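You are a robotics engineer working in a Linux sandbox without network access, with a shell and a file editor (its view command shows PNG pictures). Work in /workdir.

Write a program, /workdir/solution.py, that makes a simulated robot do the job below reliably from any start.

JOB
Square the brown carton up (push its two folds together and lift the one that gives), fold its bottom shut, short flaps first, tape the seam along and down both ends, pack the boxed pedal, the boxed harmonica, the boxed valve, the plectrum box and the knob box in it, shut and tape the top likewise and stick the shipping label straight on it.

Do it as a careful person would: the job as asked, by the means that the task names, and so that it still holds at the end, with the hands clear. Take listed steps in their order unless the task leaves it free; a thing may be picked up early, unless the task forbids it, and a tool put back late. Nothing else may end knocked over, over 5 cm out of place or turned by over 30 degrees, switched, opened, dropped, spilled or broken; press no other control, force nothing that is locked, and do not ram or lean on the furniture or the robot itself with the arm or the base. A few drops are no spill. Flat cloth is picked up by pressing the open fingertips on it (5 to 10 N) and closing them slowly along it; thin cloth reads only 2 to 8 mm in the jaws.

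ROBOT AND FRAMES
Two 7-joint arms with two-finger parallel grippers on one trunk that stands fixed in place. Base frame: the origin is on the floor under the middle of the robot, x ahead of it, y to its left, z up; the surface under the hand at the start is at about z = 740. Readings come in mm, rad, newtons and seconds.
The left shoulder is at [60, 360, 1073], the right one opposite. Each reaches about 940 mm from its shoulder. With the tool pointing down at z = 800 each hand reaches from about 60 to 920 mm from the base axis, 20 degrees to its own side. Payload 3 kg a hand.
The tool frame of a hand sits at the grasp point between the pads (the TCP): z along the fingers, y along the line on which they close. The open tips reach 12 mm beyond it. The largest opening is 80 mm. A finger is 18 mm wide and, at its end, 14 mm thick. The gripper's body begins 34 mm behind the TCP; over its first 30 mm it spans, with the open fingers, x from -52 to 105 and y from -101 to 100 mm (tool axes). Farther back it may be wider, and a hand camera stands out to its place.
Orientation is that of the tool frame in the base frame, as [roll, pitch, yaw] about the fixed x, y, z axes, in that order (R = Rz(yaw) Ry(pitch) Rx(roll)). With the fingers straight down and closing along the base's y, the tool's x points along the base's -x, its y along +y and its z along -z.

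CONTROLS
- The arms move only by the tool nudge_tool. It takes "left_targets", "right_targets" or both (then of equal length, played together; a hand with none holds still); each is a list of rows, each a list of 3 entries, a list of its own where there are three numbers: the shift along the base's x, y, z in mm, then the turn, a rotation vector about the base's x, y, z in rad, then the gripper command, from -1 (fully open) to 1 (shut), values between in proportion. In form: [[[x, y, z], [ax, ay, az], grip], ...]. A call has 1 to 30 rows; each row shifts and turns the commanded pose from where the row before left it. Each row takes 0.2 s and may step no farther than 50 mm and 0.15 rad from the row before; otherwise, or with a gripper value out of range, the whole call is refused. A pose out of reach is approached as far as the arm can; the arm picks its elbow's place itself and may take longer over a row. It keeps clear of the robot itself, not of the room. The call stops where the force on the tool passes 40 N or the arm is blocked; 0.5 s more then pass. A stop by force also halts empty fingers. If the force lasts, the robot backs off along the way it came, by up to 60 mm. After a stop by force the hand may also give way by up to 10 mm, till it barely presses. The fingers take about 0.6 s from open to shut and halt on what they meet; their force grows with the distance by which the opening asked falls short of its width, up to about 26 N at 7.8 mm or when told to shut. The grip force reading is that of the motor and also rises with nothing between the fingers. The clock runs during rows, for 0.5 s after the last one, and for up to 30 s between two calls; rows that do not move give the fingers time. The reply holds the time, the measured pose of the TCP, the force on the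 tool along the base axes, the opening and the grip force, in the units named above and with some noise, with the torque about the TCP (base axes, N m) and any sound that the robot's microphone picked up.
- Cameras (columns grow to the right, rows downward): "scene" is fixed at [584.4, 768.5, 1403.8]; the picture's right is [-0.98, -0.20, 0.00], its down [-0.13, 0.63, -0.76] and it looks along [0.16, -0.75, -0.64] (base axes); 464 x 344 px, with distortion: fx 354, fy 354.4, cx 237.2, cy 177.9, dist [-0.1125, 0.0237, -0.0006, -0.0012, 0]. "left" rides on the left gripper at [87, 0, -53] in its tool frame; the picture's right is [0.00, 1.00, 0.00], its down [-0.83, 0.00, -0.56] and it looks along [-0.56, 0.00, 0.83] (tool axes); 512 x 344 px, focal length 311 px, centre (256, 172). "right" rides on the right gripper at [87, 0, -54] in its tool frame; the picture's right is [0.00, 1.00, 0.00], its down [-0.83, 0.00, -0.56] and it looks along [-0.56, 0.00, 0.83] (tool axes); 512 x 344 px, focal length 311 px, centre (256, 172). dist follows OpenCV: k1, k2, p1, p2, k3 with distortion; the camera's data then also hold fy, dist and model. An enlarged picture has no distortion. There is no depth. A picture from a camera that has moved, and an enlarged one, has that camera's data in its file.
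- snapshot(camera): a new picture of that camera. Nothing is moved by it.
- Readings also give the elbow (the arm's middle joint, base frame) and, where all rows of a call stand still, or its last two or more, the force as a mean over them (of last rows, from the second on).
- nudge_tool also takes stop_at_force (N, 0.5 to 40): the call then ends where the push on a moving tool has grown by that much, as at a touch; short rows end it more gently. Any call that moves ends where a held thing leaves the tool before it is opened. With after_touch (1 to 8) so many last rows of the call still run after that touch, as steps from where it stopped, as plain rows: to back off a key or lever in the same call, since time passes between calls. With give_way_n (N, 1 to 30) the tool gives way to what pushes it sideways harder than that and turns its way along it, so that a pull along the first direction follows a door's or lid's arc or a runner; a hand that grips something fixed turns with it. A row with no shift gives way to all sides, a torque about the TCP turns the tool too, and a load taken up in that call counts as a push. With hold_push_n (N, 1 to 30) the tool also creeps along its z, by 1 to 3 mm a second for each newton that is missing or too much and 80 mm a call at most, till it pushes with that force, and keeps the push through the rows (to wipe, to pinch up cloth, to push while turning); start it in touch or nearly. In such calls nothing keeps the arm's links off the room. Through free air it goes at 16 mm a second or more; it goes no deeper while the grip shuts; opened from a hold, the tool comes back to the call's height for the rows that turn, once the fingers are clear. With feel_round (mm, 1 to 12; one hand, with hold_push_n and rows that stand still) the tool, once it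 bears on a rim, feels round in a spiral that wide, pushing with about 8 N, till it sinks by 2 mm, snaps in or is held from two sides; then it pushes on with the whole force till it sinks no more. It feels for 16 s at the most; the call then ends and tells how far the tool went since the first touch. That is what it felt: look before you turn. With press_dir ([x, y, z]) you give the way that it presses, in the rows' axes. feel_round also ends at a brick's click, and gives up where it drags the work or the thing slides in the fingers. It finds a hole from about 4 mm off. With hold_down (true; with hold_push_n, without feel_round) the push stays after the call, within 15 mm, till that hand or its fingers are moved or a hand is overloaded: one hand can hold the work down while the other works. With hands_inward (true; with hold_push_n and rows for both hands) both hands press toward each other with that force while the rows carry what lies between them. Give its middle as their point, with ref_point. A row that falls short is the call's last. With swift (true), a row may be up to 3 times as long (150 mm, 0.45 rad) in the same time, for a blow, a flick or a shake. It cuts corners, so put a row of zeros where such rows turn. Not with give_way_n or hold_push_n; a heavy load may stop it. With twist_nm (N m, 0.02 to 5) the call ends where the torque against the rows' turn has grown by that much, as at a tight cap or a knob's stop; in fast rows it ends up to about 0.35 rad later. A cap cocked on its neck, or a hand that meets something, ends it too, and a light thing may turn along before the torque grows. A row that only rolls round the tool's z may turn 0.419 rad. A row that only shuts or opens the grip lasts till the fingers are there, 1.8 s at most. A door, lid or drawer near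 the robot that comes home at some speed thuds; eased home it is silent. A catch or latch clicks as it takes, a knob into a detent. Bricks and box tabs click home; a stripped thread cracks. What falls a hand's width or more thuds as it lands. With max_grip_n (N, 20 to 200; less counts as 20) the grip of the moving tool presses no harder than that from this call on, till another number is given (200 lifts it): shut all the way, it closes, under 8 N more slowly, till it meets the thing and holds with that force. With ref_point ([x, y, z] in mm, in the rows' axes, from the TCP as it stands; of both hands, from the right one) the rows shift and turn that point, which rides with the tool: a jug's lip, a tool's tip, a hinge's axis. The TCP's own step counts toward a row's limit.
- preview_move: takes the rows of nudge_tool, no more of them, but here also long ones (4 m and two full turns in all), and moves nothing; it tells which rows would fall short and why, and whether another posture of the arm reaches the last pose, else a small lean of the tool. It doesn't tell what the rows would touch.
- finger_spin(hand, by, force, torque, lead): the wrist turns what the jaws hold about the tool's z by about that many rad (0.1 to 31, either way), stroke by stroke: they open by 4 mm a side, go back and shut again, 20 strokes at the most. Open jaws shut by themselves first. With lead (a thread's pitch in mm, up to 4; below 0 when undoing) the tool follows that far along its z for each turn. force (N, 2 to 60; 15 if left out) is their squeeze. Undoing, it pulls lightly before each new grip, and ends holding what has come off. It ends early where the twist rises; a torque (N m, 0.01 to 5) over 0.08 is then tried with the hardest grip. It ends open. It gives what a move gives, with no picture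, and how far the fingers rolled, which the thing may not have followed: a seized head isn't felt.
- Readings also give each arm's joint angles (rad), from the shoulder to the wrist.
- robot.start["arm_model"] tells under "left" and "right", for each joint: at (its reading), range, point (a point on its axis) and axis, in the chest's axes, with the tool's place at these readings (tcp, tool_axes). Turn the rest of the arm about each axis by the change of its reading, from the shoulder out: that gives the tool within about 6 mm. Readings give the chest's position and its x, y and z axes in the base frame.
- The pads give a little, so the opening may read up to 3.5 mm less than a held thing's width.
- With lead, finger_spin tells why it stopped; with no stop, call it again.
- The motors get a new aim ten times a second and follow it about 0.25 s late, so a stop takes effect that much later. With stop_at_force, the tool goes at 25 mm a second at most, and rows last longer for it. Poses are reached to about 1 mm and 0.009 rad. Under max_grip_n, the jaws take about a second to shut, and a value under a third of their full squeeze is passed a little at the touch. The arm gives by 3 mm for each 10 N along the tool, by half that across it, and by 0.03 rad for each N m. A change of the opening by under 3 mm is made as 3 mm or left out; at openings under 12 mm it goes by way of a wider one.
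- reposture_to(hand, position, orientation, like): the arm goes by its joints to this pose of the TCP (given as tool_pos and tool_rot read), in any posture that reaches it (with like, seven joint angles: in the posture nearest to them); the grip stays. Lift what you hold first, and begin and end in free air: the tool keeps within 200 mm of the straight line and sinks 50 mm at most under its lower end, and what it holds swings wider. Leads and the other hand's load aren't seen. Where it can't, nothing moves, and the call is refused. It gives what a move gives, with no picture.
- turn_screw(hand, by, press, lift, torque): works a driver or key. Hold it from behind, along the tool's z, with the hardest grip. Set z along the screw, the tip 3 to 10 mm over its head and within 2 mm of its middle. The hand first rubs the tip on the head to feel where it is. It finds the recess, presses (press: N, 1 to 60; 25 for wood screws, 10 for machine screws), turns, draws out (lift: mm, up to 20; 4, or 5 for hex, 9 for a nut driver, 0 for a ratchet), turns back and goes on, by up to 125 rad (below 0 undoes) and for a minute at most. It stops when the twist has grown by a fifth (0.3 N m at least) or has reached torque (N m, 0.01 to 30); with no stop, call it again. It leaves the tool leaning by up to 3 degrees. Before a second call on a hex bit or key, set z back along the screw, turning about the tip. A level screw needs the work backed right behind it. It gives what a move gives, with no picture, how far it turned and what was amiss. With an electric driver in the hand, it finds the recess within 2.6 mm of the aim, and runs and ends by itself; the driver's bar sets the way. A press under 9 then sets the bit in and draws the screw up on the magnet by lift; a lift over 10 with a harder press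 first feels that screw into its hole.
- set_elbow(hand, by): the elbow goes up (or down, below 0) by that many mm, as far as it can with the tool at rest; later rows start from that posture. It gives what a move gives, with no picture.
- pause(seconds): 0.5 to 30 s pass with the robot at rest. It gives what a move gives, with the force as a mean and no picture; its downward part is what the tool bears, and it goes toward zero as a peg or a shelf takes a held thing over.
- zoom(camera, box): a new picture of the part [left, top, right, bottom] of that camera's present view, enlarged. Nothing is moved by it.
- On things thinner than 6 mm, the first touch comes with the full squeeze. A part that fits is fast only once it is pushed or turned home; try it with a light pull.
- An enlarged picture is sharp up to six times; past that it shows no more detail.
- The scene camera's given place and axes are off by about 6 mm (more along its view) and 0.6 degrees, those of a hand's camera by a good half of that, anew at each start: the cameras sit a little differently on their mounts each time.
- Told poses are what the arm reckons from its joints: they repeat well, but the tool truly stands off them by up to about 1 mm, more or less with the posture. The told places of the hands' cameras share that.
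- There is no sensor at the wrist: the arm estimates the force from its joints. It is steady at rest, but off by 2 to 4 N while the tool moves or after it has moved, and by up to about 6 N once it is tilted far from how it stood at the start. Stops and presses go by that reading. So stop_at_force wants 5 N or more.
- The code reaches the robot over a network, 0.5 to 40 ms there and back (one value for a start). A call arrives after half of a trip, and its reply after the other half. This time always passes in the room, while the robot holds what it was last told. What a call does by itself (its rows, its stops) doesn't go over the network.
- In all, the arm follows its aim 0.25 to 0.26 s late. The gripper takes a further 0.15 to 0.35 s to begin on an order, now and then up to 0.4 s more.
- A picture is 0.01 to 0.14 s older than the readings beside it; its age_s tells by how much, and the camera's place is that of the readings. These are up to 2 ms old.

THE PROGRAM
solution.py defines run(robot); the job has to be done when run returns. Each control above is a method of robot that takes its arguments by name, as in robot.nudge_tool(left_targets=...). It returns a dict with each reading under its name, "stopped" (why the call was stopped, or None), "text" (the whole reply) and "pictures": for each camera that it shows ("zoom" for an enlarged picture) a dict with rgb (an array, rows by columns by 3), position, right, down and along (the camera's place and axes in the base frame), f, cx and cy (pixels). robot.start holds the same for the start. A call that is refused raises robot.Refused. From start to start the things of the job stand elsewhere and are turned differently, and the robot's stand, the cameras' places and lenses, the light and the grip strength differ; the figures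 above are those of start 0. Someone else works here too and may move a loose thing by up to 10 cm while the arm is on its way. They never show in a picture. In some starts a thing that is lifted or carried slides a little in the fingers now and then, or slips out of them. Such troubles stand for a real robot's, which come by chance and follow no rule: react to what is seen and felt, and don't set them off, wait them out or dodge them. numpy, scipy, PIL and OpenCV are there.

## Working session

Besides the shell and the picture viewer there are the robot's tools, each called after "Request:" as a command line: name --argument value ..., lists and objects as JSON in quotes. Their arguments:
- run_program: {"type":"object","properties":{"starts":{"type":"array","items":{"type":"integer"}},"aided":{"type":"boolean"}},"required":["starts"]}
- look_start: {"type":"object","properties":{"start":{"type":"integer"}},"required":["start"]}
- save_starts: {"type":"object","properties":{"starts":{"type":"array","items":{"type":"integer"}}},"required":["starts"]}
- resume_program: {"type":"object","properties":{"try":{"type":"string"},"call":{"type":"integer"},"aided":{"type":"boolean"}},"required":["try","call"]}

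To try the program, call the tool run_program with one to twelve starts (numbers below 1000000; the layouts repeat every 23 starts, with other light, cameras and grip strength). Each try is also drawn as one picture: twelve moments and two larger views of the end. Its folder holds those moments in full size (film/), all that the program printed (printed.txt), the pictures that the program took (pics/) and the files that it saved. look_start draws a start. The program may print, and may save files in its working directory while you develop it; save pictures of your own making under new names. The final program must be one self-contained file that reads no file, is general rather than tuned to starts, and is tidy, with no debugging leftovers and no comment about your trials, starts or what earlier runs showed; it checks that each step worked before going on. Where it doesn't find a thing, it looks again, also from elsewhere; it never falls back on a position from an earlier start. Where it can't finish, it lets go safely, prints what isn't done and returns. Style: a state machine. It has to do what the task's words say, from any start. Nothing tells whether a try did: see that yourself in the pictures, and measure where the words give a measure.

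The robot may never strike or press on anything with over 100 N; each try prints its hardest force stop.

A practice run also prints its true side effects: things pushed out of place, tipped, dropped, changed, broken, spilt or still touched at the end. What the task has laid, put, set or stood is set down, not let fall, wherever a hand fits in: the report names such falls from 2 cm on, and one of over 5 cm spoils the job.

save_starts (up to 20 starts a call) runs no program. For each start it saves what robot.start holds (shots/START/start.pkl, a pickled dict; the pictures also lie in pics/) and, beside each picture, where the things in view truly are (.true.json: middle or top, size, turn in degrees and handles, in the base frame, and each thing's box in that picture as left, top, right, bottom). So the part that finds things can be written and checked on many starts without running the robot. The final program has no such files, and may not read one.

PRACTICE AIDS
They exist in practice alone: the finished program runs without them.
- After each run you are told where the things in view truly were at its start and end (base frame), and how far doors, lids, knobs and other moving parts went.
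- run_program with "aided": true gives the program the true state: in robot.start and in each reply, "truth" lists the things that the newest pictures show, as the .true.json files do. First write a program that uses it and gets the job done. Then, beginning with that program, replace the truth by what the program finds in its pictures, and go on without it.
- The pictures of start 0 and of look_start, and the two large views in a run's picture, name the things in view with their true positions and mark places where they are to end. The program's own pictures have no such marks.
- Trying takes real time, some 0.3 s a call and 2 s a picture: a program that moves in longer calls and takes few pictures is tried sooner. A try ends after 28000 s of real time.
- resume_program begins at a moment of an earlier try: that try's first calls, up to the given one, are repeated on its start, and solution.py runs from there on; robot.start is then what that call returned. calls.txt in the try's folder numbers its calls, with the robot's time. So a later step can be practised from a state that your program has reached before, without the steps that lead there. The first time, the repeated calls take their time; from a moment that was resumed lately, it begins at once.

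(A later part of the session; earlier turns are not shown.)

View /workdir/runs/062_start14/film.png

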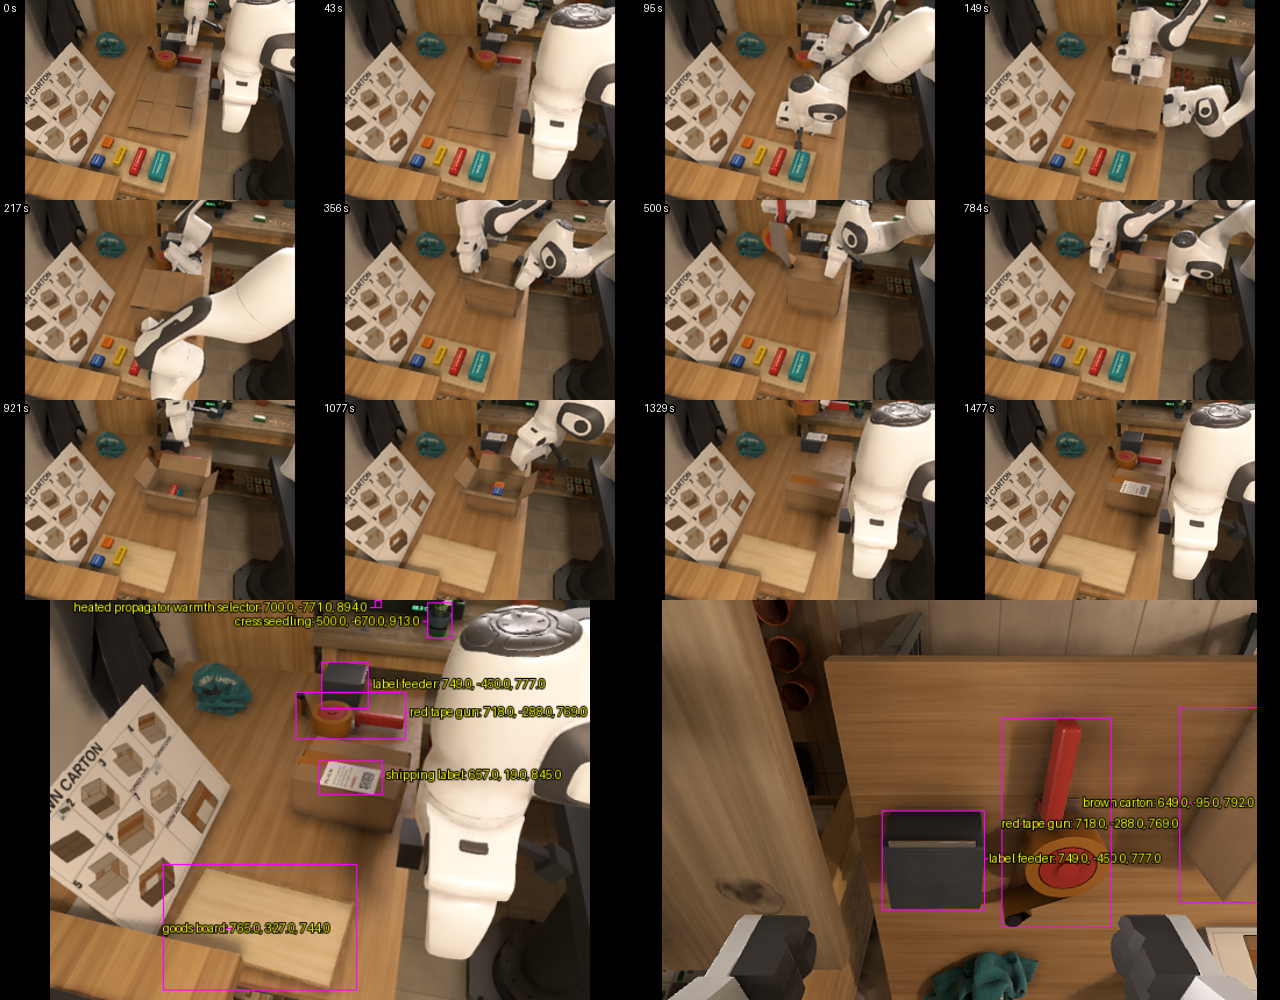

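```bash
cd /workdir; cat runs/062_start1/log.txt | sed -n 8,40p; grep -E "overbend|square" runs/062_start1/trace.txt | cut -c1-260 | head -30; ls runs/062_start1/film
```

```text
[36] 63s align
     see flat  727,-51,11  #39 x1
[46] 89s align
     see flat  667,-51,-1.3  #49 x1
[49] 94s square
     see carton  670,-48,-1.1,65  #61 x2
[64] 136s overbend
SETBACK [70] overbend: the right hand did not get to its aim
[74] 170s overbend
     see carton  FAIL true 516,-22,-64,2.0 BAD #88 x6
SETBACK [103] overbend: the carton is not to be seen as it should stand
[105] 254s overbend
     see carton  FAIL true 516,-22,-64,2.0 BAD #119 x6
SETBACK [134] overbend: the carton is not to be seen as it should stand
[136] 338s overbend
     see carton  FAIL true 516,-22,-64,2.0 BAD #150 x6
SETBACK [165] overbend: the carton is not to be seen as it should stand
50 100s square:231 nud l[672 150 780] F[ 2  2 -2] o40.0 q[ 0.29  0.72  0.03  1.83  0.22  0.56 -1.47] r[ 643 -251  782] F[-2  3 -2] o0.0 q[ 0.2   0.59 -0.03  2.19 -0.25  0.11 -1.13] 
51 102s square:232 nud l[672 150 755] F[1 0 1] o40.0 q[ 0.28  0.77  0.04  1.81  0.22  0.53 -1.47] r[ 643 -251  757] F[-2  2  0] o0.0 q[ 0.21  0.65 -0.05  2.16 -0.26  0.07 -1.12] 
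52 104s square:235 nud l[673 143 756] F[ 2 24  1] o40.0 q[ 0.3   0.78  0.03  1.8   0.21  0.54 -1.44] r[ 644 -244  757] F[ -1 -22   0] o0.0 q[ 0.25  0.66 -0.08  2.15 -0.26  0.09 -1.09] 
53 106s square:236 nud l[674 143 756] F[ 1 25  1] o40.0 q[ 0.3   0.78  0.02  1.8   0.21  0.54 -1.44] r[ 644 -242  778] F[ -1 -24   1] o0.0 q[ 0.25  0.6  -0.07  2.17 -0.26  0.13 -1.09] 
54 111s square:237 nud l[671 146 755] F[ 0  5 -2] o40.0 q[ 0.28  0.78  0.04  1.81  0.22  0.52 -1.47] r[ 645 -173  882] F[-1 -3  1] o0.0 q[ 0.3   0.39  0.    2.15 -0.24  0.36 -1.02] 
55 120s square:238 pau l[671 146 755] F[ 1  4 -2] o40.0 q[ 0.28  0.78  0.04  1.81  0.22  0.52 -1.47] r[ 645 -172  882] F[-1 -2  1] o0.0 q[ 0.3   0.39  0.    2.15 -0.24  0.36 -1.02] 
56 122s square:239 nud r[ 642 -256  816] F[ 0  2 -1] o0.0 q[ 0.18  0.5  -0.02  2.22 -0.22  0.17 -1.18] 
57 124s square:240 nud l[671 165 941] F[ 1  2 -1] o40.0 q[ 0.25  0.41  0.03  1.87  0.17  0.83 -1.42] r[ 642 -266  941] F[ 0  2 -1] o0.0 q[ 0.09  0.21  0.07  2.25 -0.14  0.43 -1.27] 
65 141s overbend:264 nud l[452  87 940] F[1 2 1] o0.0 q[ 0.57 -0.    0.04  2.45 -0.    0.7   0.59] r[ 654 -314  882] F[-1  1  0] o0.0 q[-0.03  0.4   0.1   2.05 -0.06  0.7  -1.44] 
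66 146s overbend:265 nud l[551 -15 766] F[ 2  3 -3] o0.0 q[ 1.83  1.42 -0.97  2.18  0.3  -0.33  1.3 ] 
67 148s overbend:266 nud l[552 -16 756] F[ 2  3 -1] o0.0 q[ 1.83  1.44 -0.96  2.16  0.32 -0.33  1.31] stopped in row 6 (left hand): the force on the tool changed by as much as was asked; the commanded p
68 148s overbend:268 nud l[552 -16 756] F[ 3  2 13] o0.0 q[ 1.83  1.45 -0.96  2.16  0.33 -0.33  1.31] 
69 151s overbend:269 nud r[ 656 -254  813] F[ 0  0 -1] o0.0 q[ 0.06  0.57  0.11  2.   -0.1   0.58 -1.31] 
70 158s overbend:270 nud r[661 -37 887] F[2 1 5] o0.0 q[ 0.11  0.6   0.37  1.81  0.16  0.62 -1.27] 
75 173s overbend:264 nud l[452  85 939] F[ 1  1 -2] o0.0 q[ 0.26 -0.    0.36  2.45 -0.01  0.69  0.6 ] r[ 656 -312  880] F[ 0  2 -2] o0.0 q[-0.13  0.42  0.22  2.04 -0.13  0.7  -1.38] 
76 177s overbend:265 nud l[552 -17 766] F[ 2  3 -2] o0.0 q[ 1.83  1.42 -0.96  2.17  0.34 -0.32  1.27] 
77 179s overbend:266 nud l[552 -17 753] F[2 4 0] o0.0 q[ 1.83  1.45 -0.95  2.15  0.35 -0.32  1.28] stopped in row 6 (left hand): the force on the tool changed by as much as was asked; the commanded p
78 180s overbend:268 nud l[552 -17 753] F[ 1  7 14] o0.0 q[ 1.83  1.46 -0.95  2.15  0.36 -0.32  1.28] 
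79 182s overbend:269 nud r[ 657 -252  812] F[ 0  1 -1] o0.0 q[-0.03  0.58  0.2   1.99 -0.2   0.59 -1.25] 
80 188s overbend:270 nud r[660 -38 876] F[ 0  0 -2] o0.0 q[ 0.04  0.64  0.45  1.81  0.05  0.61 -1.2 ] 
81 190s overbend:270 nud r[661  10 847] F[ 0  0 -1] o0.0 q[-0.03  0.8   0.59  1.77  0.17  0.46 -1.34] 
82 203s overbend:271 pau l[552 -17 753] F[ 1  7 14] o0.0 q[ 1.83  1.46 -0.95  2.15  0.36 -0.32  1.28] r[661  10 847] F[ 0  0 -1] o0.0 q[-0.03  0.8   0.59  1.77  0.16  0.46 -1.33] 
83 207s overbend:272 nud r[ 658 -167  963] F[-1  2 -4] o0.0 q[ 0.04  0.37  0.29  1.88 -0.12  0.92 -1.16] 
84 210s overbend:273 nud l[441  26 940] F[ 1  0 -1] o0.0 q[ 1.64  0.11 -0.92  2.36  0.14  0.72  0.6 ] 
106 257s overbend:264 nud l[451  85 941] F[-1  1 -1] o0.0 q[ 0.24 -0.    0.37  2.45  0.    0.7   0.6 ] r[ 654 -313  881] F[2 0 0] o0.0 q[-0.1   0.41  0.18  2.04 -0.11  0.7  -1.4 ] 
107 262s overbend:265 nud l[552 -17 766] F[ 2  3 -1] o0.0 q[ 1.82  1.4  -0.96  2.18  0.33 -0.34  1.26] 
108 264s overbend:266 nud l[552 -17 753] F[ 2  4 -2] o0.0 q[ 1.82  1.44 -0.94  2.15  0.35 -0.34  1.27] stopped in row 7 (left hand): the force on the tool changed by as much as was asked; the commanded p
109 265s overbend:268 nud l[552 -17 753] F[ 0  5 13] o0.0 q[ 1.83  1.45 -0.94  2.15  0.36 -0.33  1.27] 
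110 267s overbend:269 nud r[ 656 -253  812] F[ 0  3 -3] o0.0 q[ 0.01  0.57  0.17  2.   -0.17  0.58 -1.26] 
111 273s overbend:270 nud r[660 -39 877] F[ 3  3 -3] o0.0 q[ 0.06  0.63  0.42  1.81  0.08  0.61 -1.22] 
00_0s.png
01_27s.png
02_43s.png
03_69s.png
04_88s.png
05_120s.png
06_146s.png
07_190s.png
08_231s.png
09_303s.png
10_359s.png
11_419s.png
```

View /workdir/runs/062_start1/film.png

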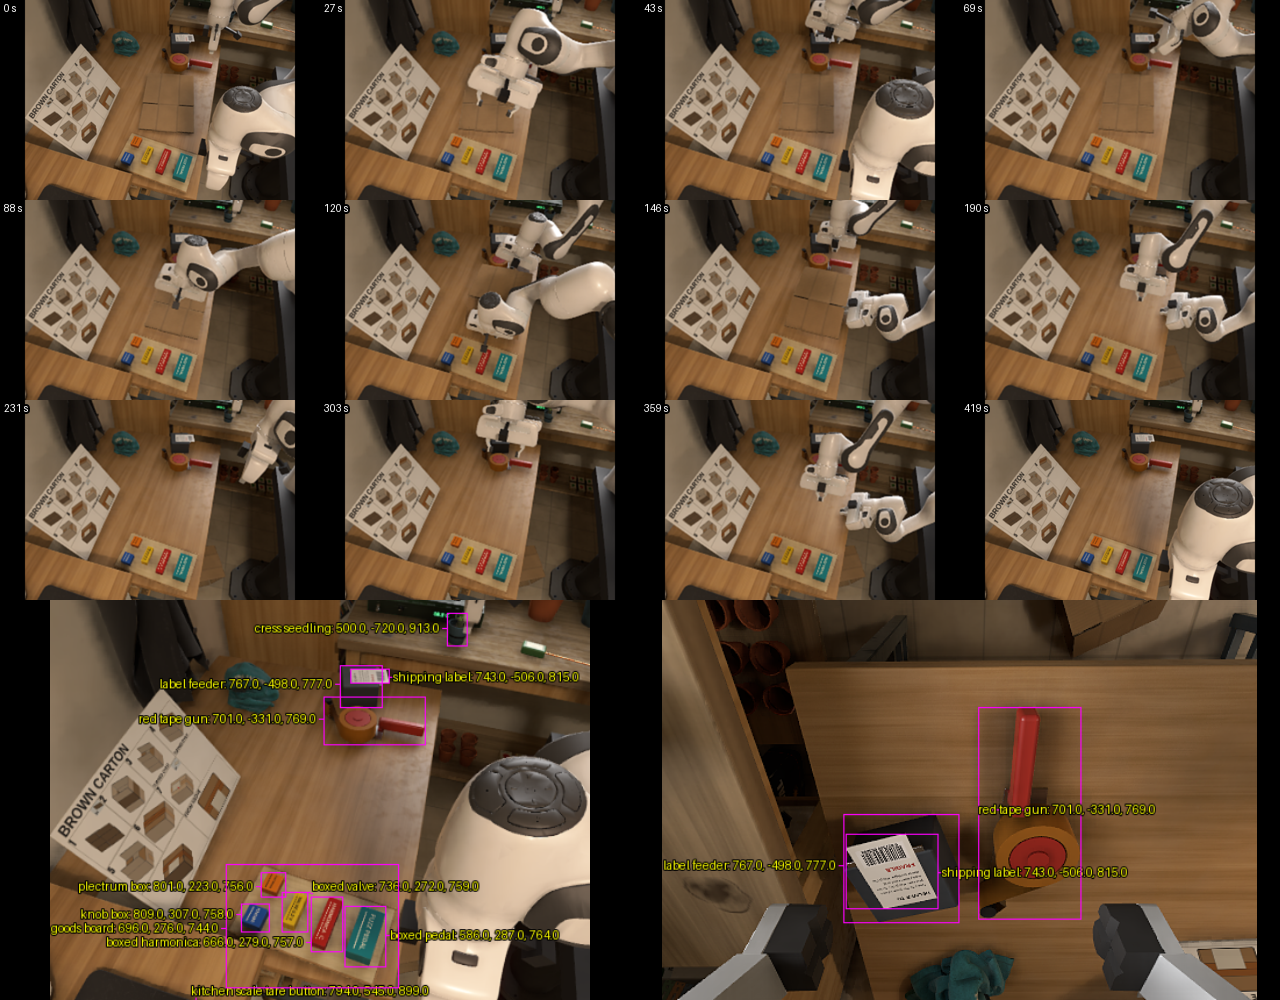

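```bash
cd /workdir; for s in 0 4 6 7 10 12 13 14 16 19 21; do echo -n "$s: "; grep -E "overbend:270" runs/062_start$s/trace.txt | cut -d' ' -f5-20 | sed 's/o0.0.*//' | tr '\n' ' '; grep -m2 "see carton" runs/062_start$s/log.txt | cut -c16-70 | tr '\n' ' '; echo; done; sed -n 70,73p runs/062_start1/calls.txt | cut -c1-200
```

```text
0: r[712 -16 875] F[-1 -2  0]  r[715  27 855] F[ -4 -13  12]    722,-26,-0.1,65 err 2.7,2.2,-0.1,-0.7  #57 x2   719,64,1.9,3.3 err -2.8,8.4,-0.1,5.5 BAD #74 x4 
4: r[655  89 876] F[ 0 -2  1]  r[658 134 855] F[ -5 -13  16]    668,79,-0.3,65  #61 x2   665,167,1.4,1.9 err -3.7,5.0,-0.6,4.1  #78 x2 
6: r[661 -54 875] F[-2 -4  2]  r[662 -10 854] F[ -4 -15  18]    670,-63,2.2,65  #49 x2   666,23,3.6,3.4 err -4.0,3.6,0.6,5.6  #66 x4 
7: r[658 -60 876] F[0 0 2]  r[662 -16 854] F[ -3 -12  17]    668,-70,-1.3,67  #58 x2   667,20,0.3,3.8 err -4.2,8.9,-0.7,6.0 BAD #75 x4 
10: r[648 -12 876] F[-1  0  3]  r[652  33 855] F[ -2 -10  14]    660,-21,-1.4,64 err -4.0,1.8,-0.4,-1.0  #57 x2   669,64,0.6,1.7 err 1.2,4.3,-0.4,3.9  #75 x4 
12: r[ 656 -112  874] F[-1 -2  2]  r[659 -68 853] F[ -4 -14  20]    668,-121,-0.1,65 err 2.7,0.6,-0.1,-0.9  #57 x2   665,-34,1.9,1.6 err -2.5,5.3,-0.1,3.8  #74 x4 
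13: r[707 -56 876] F[-1 -2  0]  r[710 -12 854] F[ -2 -10  12]    718,-65,-0.1,65  #57 x2   715,22,1.6,2.0 err -4.1,5.8,0.6,4.2  #74 x2 
14: r[657   9 876] F[-1 -3  1]  r[659  52 855] F[ -4 -12  17]    668,-1.1,-0.3,65  #58 x2   665,83,1.6,-0.0 err -3.9,3.2,0.6,2.2  #75 x2 
16: r[ 646 -104  876] F[ 0  0 -1]  r[649 -61 854] F[ -5 -10  15]    656,-114,0.3,65  #63 x2   653,-30,2.0,1.2 err -4.6,3.4,-0.0,3.4  #80 x2 
19: r[705  42 875] F[-1 -2  1]  r[708  88 854] F[ -4 -11  13]    717,33,-0.1,66  #57 x2   715,119,1.5,1.1 err -3.3,3.0,-0.5,3.3  #74 x4 
21: r[ 658 -115  875] F[-2 -2 -1]  r[661 -72 854] F[ -6 -12  13]    671,-123,0.8,66 err 3.7,0.6,-0.2,-0.1  #57 x2   666,-40,2.6,-0.3 err -3.0,2.7,-0.4,1.9  #74 x4 
70 157.5 s nudge_tool
71 159.0 s nudge_tool
72 160.7 s nudge_tool
73 164.7 s nudge_tool
```

```bash
cd /workdir; for s in 4 7 19 6; do echo == $s; grep -E "see goods|SETBACK|see lies" runs/062_start$s/log.txt | cut -c1-130; done; grep -E "stow|put_back|back_off" runs/062_start4/trace.txt | cut -c1-250 | sed 's/ q\[[^]]*\]//' | head -60
```

```text
== 4
     see goods boxed pedal 809,395,760,-88,0.3 err 0.3,-0.6,-3.6,0.1,0.3  #364 x2
SETBACK [375] stow: the left hand did not get to its aim
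     see goods boxed pedal 809,402,761,-88,0.4 err 0.1,-0.3,-3.2,-0.1,0.4  #396 x2
     see goods boxed pedal 659,43,761,84,0.3  #415 x2
     see goods boxed harmonica 729,392,753,-88,0.3 err -0.0,-0.8,-4.4,0.0,0.3  #421 x2
     see goods boxed harmonica 670,44,789,83,0.6  #441 x2
     see goods boxed valve 659,390,754,-88,0.8 err 0.2,-0.8,-5.1,0.1,0.8  #447 x2
SETBACK [458] stow: stopped in row 6 (left hand): the held thing left the tool; the commanded pose is now the measured one
     see goods boxed valve 661,379,753,-88,0.2 err 0.0,-1.0,-5.9,-0.5,0.2  #463 x4
     see goods boxed valve 605,52,764,84,0.8 err 0.1,0.4,3.6,-0.5,0.8  #488 x2
     see goods plectrum box 587,430,751,-88,2.3 err -0.7,0.0,-4.9,0.1,2.3  #494 x2
     see goods plectrum box 660,19,813,84,1.7  #513 x2
     see goods knob box 590,345,754,-88,0.2 err -0.6,-0.6,-3.9,-0.0,0.2  #519 x2
SETBACK [530] stow: stopped in row 4 (left hand): the held thing left the tool; the commanded pose is now the measured one
     see goods knob box 590,345,751,8.9,48 err -0.1,0.2,-6.8,90,48 BAD #535 x2
SETBACK [544] pick: the knob box is not between the fingers
     see goods knob box 590,344,755,-81,1.1 err -0.3,-0.8,-3.2,0.1,1.1  #550 x2
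     see goods knob box 666,67,815,84,0.8  #570 x2
== 7
     see goods boxed pedal 836,236,759,86,1.1 err 0.2,-0.7,-4.5,-0.2,1.1  #357 x2
     see goods boxed pedal 659,-12,761,84,0.3  #377 x2
     see goods boxed harmonica 756,241,752,86,0.4 err 0.0,-0.6,-5.2,-0.1,0.4  #383 x2
     see goods boxed harmonica 667,-15,791,83,0.2  #402 x2
     see goods boxed valve 686,246,754,86,0.3 err 0.5,-0.9,-5.2,0.1,0.3  #408 x2
     see goods boxed valve FAIL true 614,-10,760,86,0.0 BAD #427 x3
     see goods plectrum box 619,293,753,86,0.9 err 0.1,0.3,-3.5,-0.3,0.9  #436 x2
     see goods plectrum box 651,-36,815,83,1.2 err -0.9,0.2,3.2,-0.6,1.2  #455 x2
     see goods knob box 619,209,759,86,0.9  #461 x2
     see goods knob box 568,17,772,80,0.8 err -0.2,1.8,4.7,-0.5,0.8  #481 x2
SETBACK [584] return_gun: stopped in row 11 (right hand): the held thing left the tool; the commanded pose is now the measured one
SETBACK [597] tidy_gun: the tape gun is not to be seen lying on the table
SETBACK [610] tidy_gun: the tape gun is not to be seen lying on the table
SETBACK [623] tidy_gun: the tape gun is not to be seen lying on the table
SETBACK [636] tidy_gun: the tape gun is not to be seen lying on the table
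== 19
     see goods boxed pedal 837,326,762,81,0.4  #340 x2
     see goods boxed pedal 655,-7.1,761,84,0.2  #359 x2
     see goods boxed harmonica 759,339,754,81,0.4 err 0.6,-0.8,-3.1,-0.3,0.4  #365 x2
     see goods boxed harmonica 665,-8.9,790,84,0.2  #384 x2
     see goods boxed valve 690,349,754,81,0.4 err 0.7,-1.5,-4.6,-0.2,0.4  #390 x2
     see goods boxed valve 614,0.5,764,85,4.0 err -0.2,-0.5,3.7,0.7,4.0  #409 x2
     see goods plectrum box 627,403,753,81,8.4 err 1.0,-0.9,-2.6,-0.1,8.4 BAD #415 x2
     see goods plectrum box 651,-28,813,83,1.0  #434 x2
     see goods knob box 620,319,757,81,0.6  #440 x2
     see goods knob box 660,17,814,84,0.0  #460 x2
== 6
     see goods boxed pedal 644,251,761,89,0.5 err -0.6,-2.3,-3.0,-0.1,0.5  #341 x2
     see goods boxed pedal 654,-17,762,85,0.3  #361 x2
     see goods boxed harmonica 724,249,755,89,0.1  #367 x2
     see lies_at  0.0  #373 x1
SETBACK [373] pick: the boxed harmonica has been moved
     see goods boxed harmonica 659,272,754,-89,0.3 err -0.6,-1.8,-3.0,0.4,0.3  #378 x2
     see goods boxed harmonica 668,-19,791,85,0.4  #398 x2
     see goods boxed valve 795,248,756,89,0.4 err -0.1,-1.0,-2.6,-0.0,0.4  #404 x2
SETBACK [415] stow: stopped in row 6 (left hand): the held thing left the tool; the commanded pose is now the measured one
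     see goods boxed valve 765,250,756,89,0.3 err -2.7,-0.1,-2.6,0.4,0.3  #420 x2
     see goods boxed valve 635,-18,795,86,0.3  #439 x2
     see goods plectrum box 861,206,758,89,0.2 err -2.5,1.2,1.9,-0.1,0.2  #445 x2
     see goods plectrum box 653,-36,815,-2.5,0.5 err -0.7,-1.6,-0.3,2.5,-8.5 BAD #464 x2
     see goods knob box 864,290,757,90,0.4  #470 x2
     see goods knob box 656,10.0,818,-4.4,3.8 err -0.6,-1.0,1.0,0.6,-6.2 BAD #490 x2
374 864s stow:679 nud l[810 389 809] F[ 1  1 -2] o49.7 
375 869s stow:680 nud l[659  36 877] F[0 0 0] o49.7 
376 871s back_off:128 nud l[658  33 951] F[ 1  0 -2] o49.7 
377 877s put_back:700 nud l[809 396 802] F[0 0 1] o49.4 
378 878s put_back:702 nud l[810 394 792] F[0 1 0] o49.4 stopped in row 7 (left hand): the force on the tool changed by as much as was asked; the commanded p
379 880s put_back:703 nud l[810 396 792] F[1 1 0] o64.2 
380 881s put_back:705 nud l[810 360 892] F[3 2 0] o64.2 
406 922s stow:679 nud l[808 402 808] F[ 1  2 -1] o49.9 
407 928s stow:680 nud l[659  43 875] F[ 0  1 -1] o49.9 
408 930s stow:682 nud l[659  43 795] F[ 1  2 -1] o49.9 
409 932s stow:684 nud l[659  43 776] F[2 2 2] o49.9 
410 934s stow:688 nud l[659  43 775] F[1 0 0] o59.8 
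411 937s stow:690 nud l[659  44 875] F[0 1 0] o59.8 
412 938s stow:691 nud l[658  43 956] F[1 1 0] o59.8 
413 942s stow:694 nud l[ 610   43 1051] F[1 2 0] o79.8 
414 943s stow:694 nud l[ 610   43 1051] F[1 2 0] o79.8 
416 946s stow:694 nud l[660  48 908] F[2 1 1] o79.8 
417 948s stow:694 nud l[660  48 908] F[2 1 1] o79.8 
431 968s stow:679 nud l[728 393 794] F[ 1  3 -1] o29.6 
432 974s stow:680 nud l[664  43 874] F[ 0  1 -1] o29.6 
433 976s stow:682 nud l[669  42 811] F[ 2  1 -1] o29.6 
434 978s stow:684 nud l[669  41 800] F[1 0 1] o29.6 stopped in row 5 (left hand): the force on the tool changed by as much as was asked; the commanded p
435 979s stow:685 nud l[669  42 801] F[ 2  1 -1] o29.6 
436 981s stow:688 nud l[669  42 802] F[2 1 0] o39.5 
437 983s stow:690 nud l[665  42 875] F[0 0 0] o39.5 
438 984s stow:691 nud l[658  44 954] F[ 0  0 -1] o39.5 
439 988s stow:694 nud l[ 624   42 1076] F[0 0 0] o79.6 
440 989s stow:694 nud l[ 624   42 1076] F[1 0 0] o79.6 
442 992s stow:694 nud l[675  49 962] F[1 2 1] o79.6 
443 993s stow:694 nud l[675  49 962] F[1 2 0] o79.6 
457 1012s stow:679 nud l[658 392 796] F[ 1  0 -1] o25.0 
458 1014s stow:680 nud l[658 392 928] F[2 0 0] o0.0 stopped in row 6 (left hand): the held thing left the tool; the commanded pose is now the measured o
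459 1015s back_off:128 nud l[ 658  388 1002] F[ 2  1 -1] o0.0 
479 1046s stow:679 nud l[660 379 796] F[0 1 0] o25.0 
480 1051s stow:680 nud l[649  43 875] F[1 1 0] o25.0 
481 1053s stow:682 nud l[640  45 833] F[1 0 0] o25.0 
482 1054s stow:684 nud l[640  44 819] F[1 1 0] o25.0 
483 1056s stow:688 nud l[640  44 819] F[1 1 1] o35.9 
484 1058s stow:690 nud l[649  44 875] F[1 2 1] o35.9 
485 1059s stow:691 nud l[657  43 954] F[ 1  1 -1] o35.9 
486 1063s stow:694 nud l[ 590   45 1078] F[2 2 0] o79.6 
487 1064s stow:694 nud l[ 590   45 1078] F[2 2 0] o79.6 
489 1068s stow:694 nud l[598  62 963] F[1 0 0] o79.6 
490 1069s stow:694 nud l[598  62 963] F[1 1 0] o79.6 
504 1088s stow:679 nud l[587 431 792] F[1 1 1] o34.8 
505 1094s stow:680 nud l[658  20 874] F[ 0  2 -1] o34.8 
506 1096s stow:682 nud l[661  20 832] F[1 2 0] o34.8 
507 1097s stow:684 nud l[660  20 819] F[1 1 1] o34.8 
508 1100s stow:688 nud l[660  20 819] F[1 1 1] o45.8 
509 1101s stow:690 nud l[658  20 874] F[2 1 1] o45.8 
510 1102s stow:691 nud l[657  21 954] F[3 1 0] o45.8 
511 1107s stow:694 nud l[ 611   20 1096] F[2 1 1] o79.8 
512 1109s stow:694 nud l[ 611   20 1096] F[2 1 1] o79.8 
514 1112s stow:694 nud l[662  35 982] F[2 1 0] o79.8 
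515 1114s stow:694 nud l[662  35 982] F[2 1 0] o79.8 
529 1133s stow:679 nud l[589 344 795] F[0 2 0] o38.7 
530 1134s stow:680 nud l[588 344 882] F[1 1 0] o0.0 stopped in row 4 (left hand): the held thing left the tool; the commanded pose is now the measured o
531 1136s back_off:128 nud l[588 340 956] F[2 1 0] o0.0 
545 1159s back_off:128 nud l[580 344 858] F[0 1 0] o38.2 
560 1184s stow:679 nud l[589 345 796] F[1 1 1] o38.7 
```

```bash
cd /workdir; wc -l src/*; cat src/p1_geometry.py src/p2_vision.py src/p3_arms.py
```

```text
   70 src/p1_geometry.py
  117 src/p2_vision.py
  171 src/p3_arms.py
  470 src/p4_things.py
  755 src/p5_job.py
 1583 total
"""Erect, tape, pack and label a carton with two arms.

Lengths are in mm and angles in degrees, in the robot's base frame, unless a name says otherwise.
"""
import contextlib
import functools
import itertools
import math
from collections import Counter
from dataclasses import dataclass, replace

import cv2
import numpy as np
from scipy.optimize import least_squares
from scipy.spatial.transform import Rotation


class Setback(Exception):
    """A step did not have the effect that it should have had."""


class Dropped(Setback):
    """The thing in the hand has slipped out of it."""


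# ---------------------------------------------------------------------------- geometry

X, Y, Z = np.eye(3)
DOWN = np.diag([-1.0, 1.0, -1.0])       # tool pointing down, its camera toward the robot
SIDE = {"left": 1, "right": -1}
TABLE = 740.0


def vec(*values):
    return np.array(values, float)


def unit(v):
    return v / np.linalg.norm(v, axis=-1, keepdims=True)


def sind(angle):
    return math.sin(math.radians(angle))


def cosd(angle):
    return math.cos(math.radians(angle))


def rot(axis, angle):
    return Rotation.from_rotvec(unit(axis) * math.radians(angle)).as_matrix()


def frame(z, x):
    """The orientation with this z axis whose x axis comes nearest to x."""
    z = unit(z)
    y = unit(np.cross(z, x))
    return np.column_stack([np.cross(y, z), y, z])


def wrapped(angle, period):
    """The angle modulo period, centred on zero."""
    return (angle + period / 2) % period - period / 2


def placed(points, pose):
    """Points given in a thing's own frame, with the thing at pose (x, y, yaw)."""
    return points @ rot(Z, pose[2]).T + vec(pose[0], pose[1], 0)


# ---------------------------------------------------------------------------- pictures

class View:
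    """A hand camera's picture. mount corrects the camera's told place (mm) and axes (degrees)."""

    def __init__(self, picture, mount):
        self.picture = picture
        self.remount(mount)
        self.log = np.log(picture["rgb"].astype(np.float32) + 10)
        red, green, blue = cv2.split(self.log)
        self.channels = cv2.merge([(red + green + blue) / 3, 2 * (red - green), 2 * (green - blue)])
        self.clear = np.zeros(red.shape, np.float32)       # what the open fingers leave free
        self.clear[3:-3, 3:-3] = 1
        self.clear[int(picture["cy"]) + 90:, np.abs(np.arange(red.shape[1]) - picture["cx"]) > 108] = 0
        self.slopes = {}

    def remount(self, mount):
        told = np.array([self.picture[axis] for axis in ("right", "down", "along")])
        self.eye = self.picture["position"] + mount[:3] @ told
        self.axes = Rotation.from_rotvec(mount[3:], degrees=True).as_matrix() @ told
        self.centre = vec(self.picture["cx"], self.picture["cy"]) - 0.5

    def project(self, points):
        ahead = (points - self.eye) @ self.axes.T
        return ahead[..., :2] / np.maximum(ahead[..., 2:], 1) * self.picture["f"] + self.centre

    def on_level(self, pixels, z):
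        """Where the rays through these pixels meet the height z."""
        rays = (pixels - self.centre) / self.picture["f"] @ self.axes[:2] + self.axes[2]
        return self.eye + rays * (z - self.eye[2]) / rays[..., 2:]

    def sample(self, image, pixels):
        flat = pixels.reshape(-1, 2).astype(np.float32)
        grid = np.pad(flat, ((0, -len(flat) % 256), (0, 0))).reshape(-1, 256, 2)
        values = cv2.remap(image, grid, None, cv2.INTER_LINEAR).reshape(grid.size // 2, -1)
        return values[:len(flat)].reshape(pixels.shape[:-1] + image.shape[2:])

    def shows(self, pixels):
        return self.sample(self.clear, pixels) > 0.9

    def contrast(self, strokes, blur, samples=8):
        """How strong an edge runs along each stroke (a pair of pixels)."""
        if blur not in self.slopes:
            smooth = cv2.GaussianBlur(self.channels, (0, 0), blur)
            self.slopes[blur] = [slope * self.clear[..., None] * blur for slope in np.gradient(smooth, axis=(1, 0))]
        start, end = strokes[..., :1, :], strokes[..., 1:, :]
        pixels = start + (end - start) * ((np.arange(samples) + 0.5) / samples)[:, None]
        across = normals(strokes)
        step = sum(self.sample(slope, pixels).mean(-2) * across[..., i:i + 1]
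                   for i, slope in enumerate(self.slopes[blur]))
        return np.linalg.norm(step, axis=-1)


def normals(strokes):
    along = strokes[..., 1, :] - strokes[..., 0, :]
    return unit(np.stack([-along[..., 1], along[..., 0]], -1) + 1e-9)


def cut_up(edges, length):
    """Edges (pairs of points) cut into pieces of about this length."""
    pieces = []
    for start, end in edges:
        marks = np.linspace(start, end, max(1, round(math.dist(start, end) / length)) + 1)
        pieces += zip(marks, marks[1:])
    return np.array(pieces).reshape(-1, 2, 3)


def search(view, pieces, guess, reach, turn, step=3.0, tries=6):
    """Score and pose (x, y, yaw), within reach and turn of the guess, at which the pieces lie best on edges."""
    radius = np.linalg.norm(pieces[..., :2], axis=-1).max()
    scale = view.picture["f"] / np.linalg.norm(placed(pieces.mean((0, 1)), guess) - view.eye)
    blur = round(max(1.0, 0.5 * step * scale), 1)
    offsets = np.arange(-round(reach / step), round(reach / step) + 1) * step
    shifts = np.array([(guess[0] + x, guess[1] + y, 0) for x in offsets for y in offsets])
    found = []
    for yaw in guess[2] + np.linspace(-turn, turn, 2 * math.ceil(math.radians(turn) * radius / step / 1.4) + 1):
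        strokes = view.project(placed(pieces, (0, 0, yaw)) + shifts[:, None, None])
        scores = np.log(view.contrast(strokes, blur, 3 if step > 3 else 6) + 0.008).mean(-1)
        for _ in range(2):
            best = scores.argmax()
            found.append((scores[best], vec(*shifts[best, :2], yaw)))
            scores[np.linalg.norm(shifts - shifts[best], axis=1) < 3 * step] = -np.inf
    found.sort(key=lambda entry: -entry[0])
    if step <= 1.5:
        return found[0]
    finer = math.degrees(1.5 * step / radius)
    return max((search(view, pieces, pose, step, finer, step / 2, 1) for _, pose in found[:tries]),
               key=lambda entry: entry[0])


def adjust(views, strokes_at, start, spread, reaches=(3, 2, 1.5)):
    """Fit parameters so that strokes_at(parameters), one array for each view, lie on the pictures' edges.

    spread is how far each parameter may be expected to be from start. Returns the parameters and the
    share of the strokes that found an edge.
    """
    values = start
    for reach in reaches:
        shifts = np.linspace(-reach, reach, int(8 * reach) + 1)
        strokes = strokes_at(values)
        strength = np.hstack([view.contrast(own + shifts[:, None, None, None] * normals(own)[:, None], 0.9)
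                              for view, own in zip(views, strokes)])
        shown = np.hstack([view.shows(own).all(-1) for view, own in zip(views, strokes)])
        peak = strength.argmax(0)
        found = shown & (peak > 0) & (peak < len(shifts) - 1) & (strength.max(0) > 0.012)
        across = normals(np.vstack(strokes))
        edge = np.vstack(strokes).mean(1) + shifts[peak, None] * across
        weight = found * np.sqrt(np.minimum(strength.max(0) / 0.06, 1))

        def misses(trial):
            return ((np.vstack(strokes_at(trial)).mean(1) - edge) * across).sum(1)

        values = least_squares(lambda trial: np.r_[weight * misses(trial), 0.3 * (trial - start) / spread],
                               values, loss="soft_l1", f_scale=0.4, x_scale=spread).x
    return values, (found & (np.abs(misses(values)) < 1)).sum() / max(shown.sum(), len(shown) / 2)


# ---------------------------------------------------------------------------- arms

# Points on the outside of a gripper's body and of its camera, in the tool's frame.
HAND = vec(*itertools.product((-20, 20), (-101, 101), (-34, -56, -78, -100)),
           *itertools.product((72, 105), (-20, 20), (-52, -86)))


@dataclass(frozen=True)
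class Aim:
    """A place, an orientation and an opening for a hand; None leaves it as it is."""
    at: np.ndarray = None
    axes: np.ndarray = None
    opening: float = None

    def moved(self, shift):
        return replace(self, at=self.at + shift)

    def backed(self, distance):
        return self.moved(-distance * self.axes[:, 2])


def shoulder(hand):
    return vec(60, 360 * SIDE[hand], 1073)


def in_reach(hand, aim, limit=692):
    flange = shoulder(hand) - aim.backed(207).at
    along = flange @ aim.axes[:, 2]
    return math.hypot(along, math.sqrt(flange @ flange - along ** 2) - 88) < limit


def leaned(hand, aim):
    """The aim, with the wrist leaned toward the shoulder as far as is needed to reach it."""
    axis = np.cross(aim.at - shoulder(hand), Z)
    for angle in range(40):
        trial = replace(aim, axes=rot(axis, angle) @ aim.axes)
        if in_reach(hand, trial):
            break
    return trial


def turning(hand, start, end, count):
    """Orientations from start to end, going round the way that the wrist can."""
    def swing_and_twist(axes):
        axis = np.cross(-Z, axes[:, 2])
        swing = unit(axis + 1e-12) * math.atan2(np.linalg.norm(axis), -axes[2, 2])
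        rest = Rotation.from_rotvec(-swing).as_matrix() @ axes @ DOWN
        middle = -1.45 * SIDE[hand]
        return np.r_[swing, middle + wrapped(math.atan2(rest[1, 0], rest[0, 0]) - middle, 2 * math.pi)]

    direct = Rotation.from_matrix(end @ start.T)
    if direct.magnitude() < (0.5 if max(start[2, 2], end[2, 2]) < -0.4 else 2.3):
        return Rotation.from_rotvec(np.outer(np.linspace(0, 1, count + 1), direct.as_rotvec()))
    path = np.linspace(swing_and_twist(start), swing_and_twist(end), count + 1)
    return Rotation.from_rotvec(path[:, :3]) * Rotation.from_rotvec(np.outer(path[:, 3], Z))


def both(aim_for):
    """A stage for both hands from a function of the hand and its side."""
    return {hand: aim_for(hand, side) for hand, side in SIDE.items()}


class Arms:
    """Moves the hands through aims and keeps track of what they were last told."""

    def __init__(self, robot):
        self.robot = robot
        self.reply = robot.start
        self.aim = {hand: self.pose(hand) for hand in SIDE}
        self.heard = ""

    def pose(self, hand):
        axes = Rotation.from_euler("xyz", self.reply[hand + "_tool_rot"]).as_matrix()
        return Aim(vec(*self.reply[hand + "_tool_pos"]), axes, self.reply[hand + "_opening"])

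    def force(self, hand):
        return vec(*self.reply[hand + "_force"])

    def resync(self, hand):
        self.aim[hand] = replace(self.pose(hand), opening=self.aim[hand].opening)

    def rows(self, stages, step, turn):
        """The rows of nudge_tool that lead through the stages, by hand."""
        rows = {hand: [] for stage in stages for hand in stage}
        for stage in stages:
            legs, count = {}, 1
            for hand in rows:
                start = self.aim[hand]
                asked = {name: value for name, value in vars(stage.get(hand, start)).items() if value is not None}
                self.aim[hand] = end = replace(start, **asked)
                legs[hand] = start, end
                path = turning(hand, start.axes, end.axes, 12)
                swing = 12.2 * math.degrees((path[1:] * path[:-1].inv()).magnitude().max())
                count = max(count, math.ceil(math.dist(start.at, end.at) / step), math.ceil(swing / turn))
            for hand, (start, end) in legs.items():
                path = turning(hand, start.axes, end.axes, count)
                grip = float(np.clip(1 - end.opening / 40, -1, 1))
                rows[hand] += [[((end.at - start.at) / count).tolist(), spin.tolist(), grip]
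                               for spin in (path[1:] * path[:-1].inv()).as_rotvec()]
        return rows

    def go(self, *stages, step=45, turn=8, wait=0, strict=True, **options):
        """Go through the stages ({hand: Aim}), step mm and turn degrees a row, then stand for wait rows.

        Returns whether a touch that was asked for ended the move.
        """
        due = {hand: aim.at for hand, aim in self.aim.items()}
        rows = self.rows(list(stages) + [{}] * wait, step, turn)
        for first in range(0, max(map(len, rows.values())), 30):
            batch = {hand: own[first:first + 30] for hand, own in rows.items()}
            self.reply = self.robot.nudge_tool(**{hand + "_targets": batch[hand] for hand in rows}, **options)
            self.heard += "".join(line for line in self.reply["text"].splitlines() if "heard" in line)
            stopped = self.reply["stopped"] or ""
            due = {hand: due[hand] + np.sum([row[0] for row in batch[hand]], axis=0) for hand in rows}
            short = [hand for hand in rows
                     if math.dist(self.pose(hand).at, due[hand]) > 6 + 0.8 * np.linalg.norm(self.force(hand))]
            if stopped or short:
                break
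        touched = "as was asked" in stopped
        for hand in rows:
            if stopped or short or "hold_push_n" in options:
                self.resync(hand)
        if strict and "left the tool" in stopped:
            raise Dropped(stopped)
        if strict and not touched and (stopped or short and "hold_push_n" not in options):
            raise Setback(stopped or f"the {short[0]} hand did not get to its aim")
        return touched

    def move(self, hand, *aims, **options):
        return self.go(*({hand: aim} for aim in aims), **options)

    def shift(self, hand, by, **options):
        return self.move(hand, self.aim[hand].moved(by), **options)

    def grip(self, hand, opening):
        """Open or shut the fingers; returns the opening that they came to."""
        self.move(hand, Aim(opening=opening), wait=5)
        return self.pose(hand).opening

    def pause(self, seconds):
        self.reply = self.robot.pause(seconds=seconds)

    def hold_down(self, hand, force, **options):
        self.move(hand, Aim(), wait=5, hold_push_n=force, hold_down=True, **options)

    def lift_off(self, hand, height=45):
        self.shift(hand, height * Z, step=10, strict=False)
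        self.resync(hand)

    def park(self, *hands):
        """Raise the hands, bring them to their own sides, and give the arms their usual posture."""
        def raised(hand, aim):
            return leaned(hand, aim.moved(max(0, 1000 - aim.at[2]) * Z))

        rest = both(lambda hand, side: Aim(vec(500, 420 * side, 1080), DOWN, 80))
        away = [hand for hand in hands or SIDE if math.dist(self.aim[hand].at, rest[hand].at) > 1]
        if away:
            self.go({hand: raised(hand, self.aim[hand]) for hand in away}, {hand: rest[hand] for hand in away},
                    strict=False)
        usual = vec(0, -0.33, 0, 2.4, 0, 1.07, 0)
        for hand in away:
            if np.abs(self.reply[hand + "_joint angles"] - usual).max() > 0.45:
                self.reposture(hand, rest[hand], usual)

    def reposture(self, hand, aim, joints):
        """Go to an aim through free air, in the posture nearest to these joint angles."""
        self.reply = self.robot.reposture_to(hand=hand, position=aim.at.tolist(), like=joints.tolist(),
                                             orientation=Rotation.from_matrix(aim.axes).as_euler("xyz").tolist())
        self.resync(hand)
```

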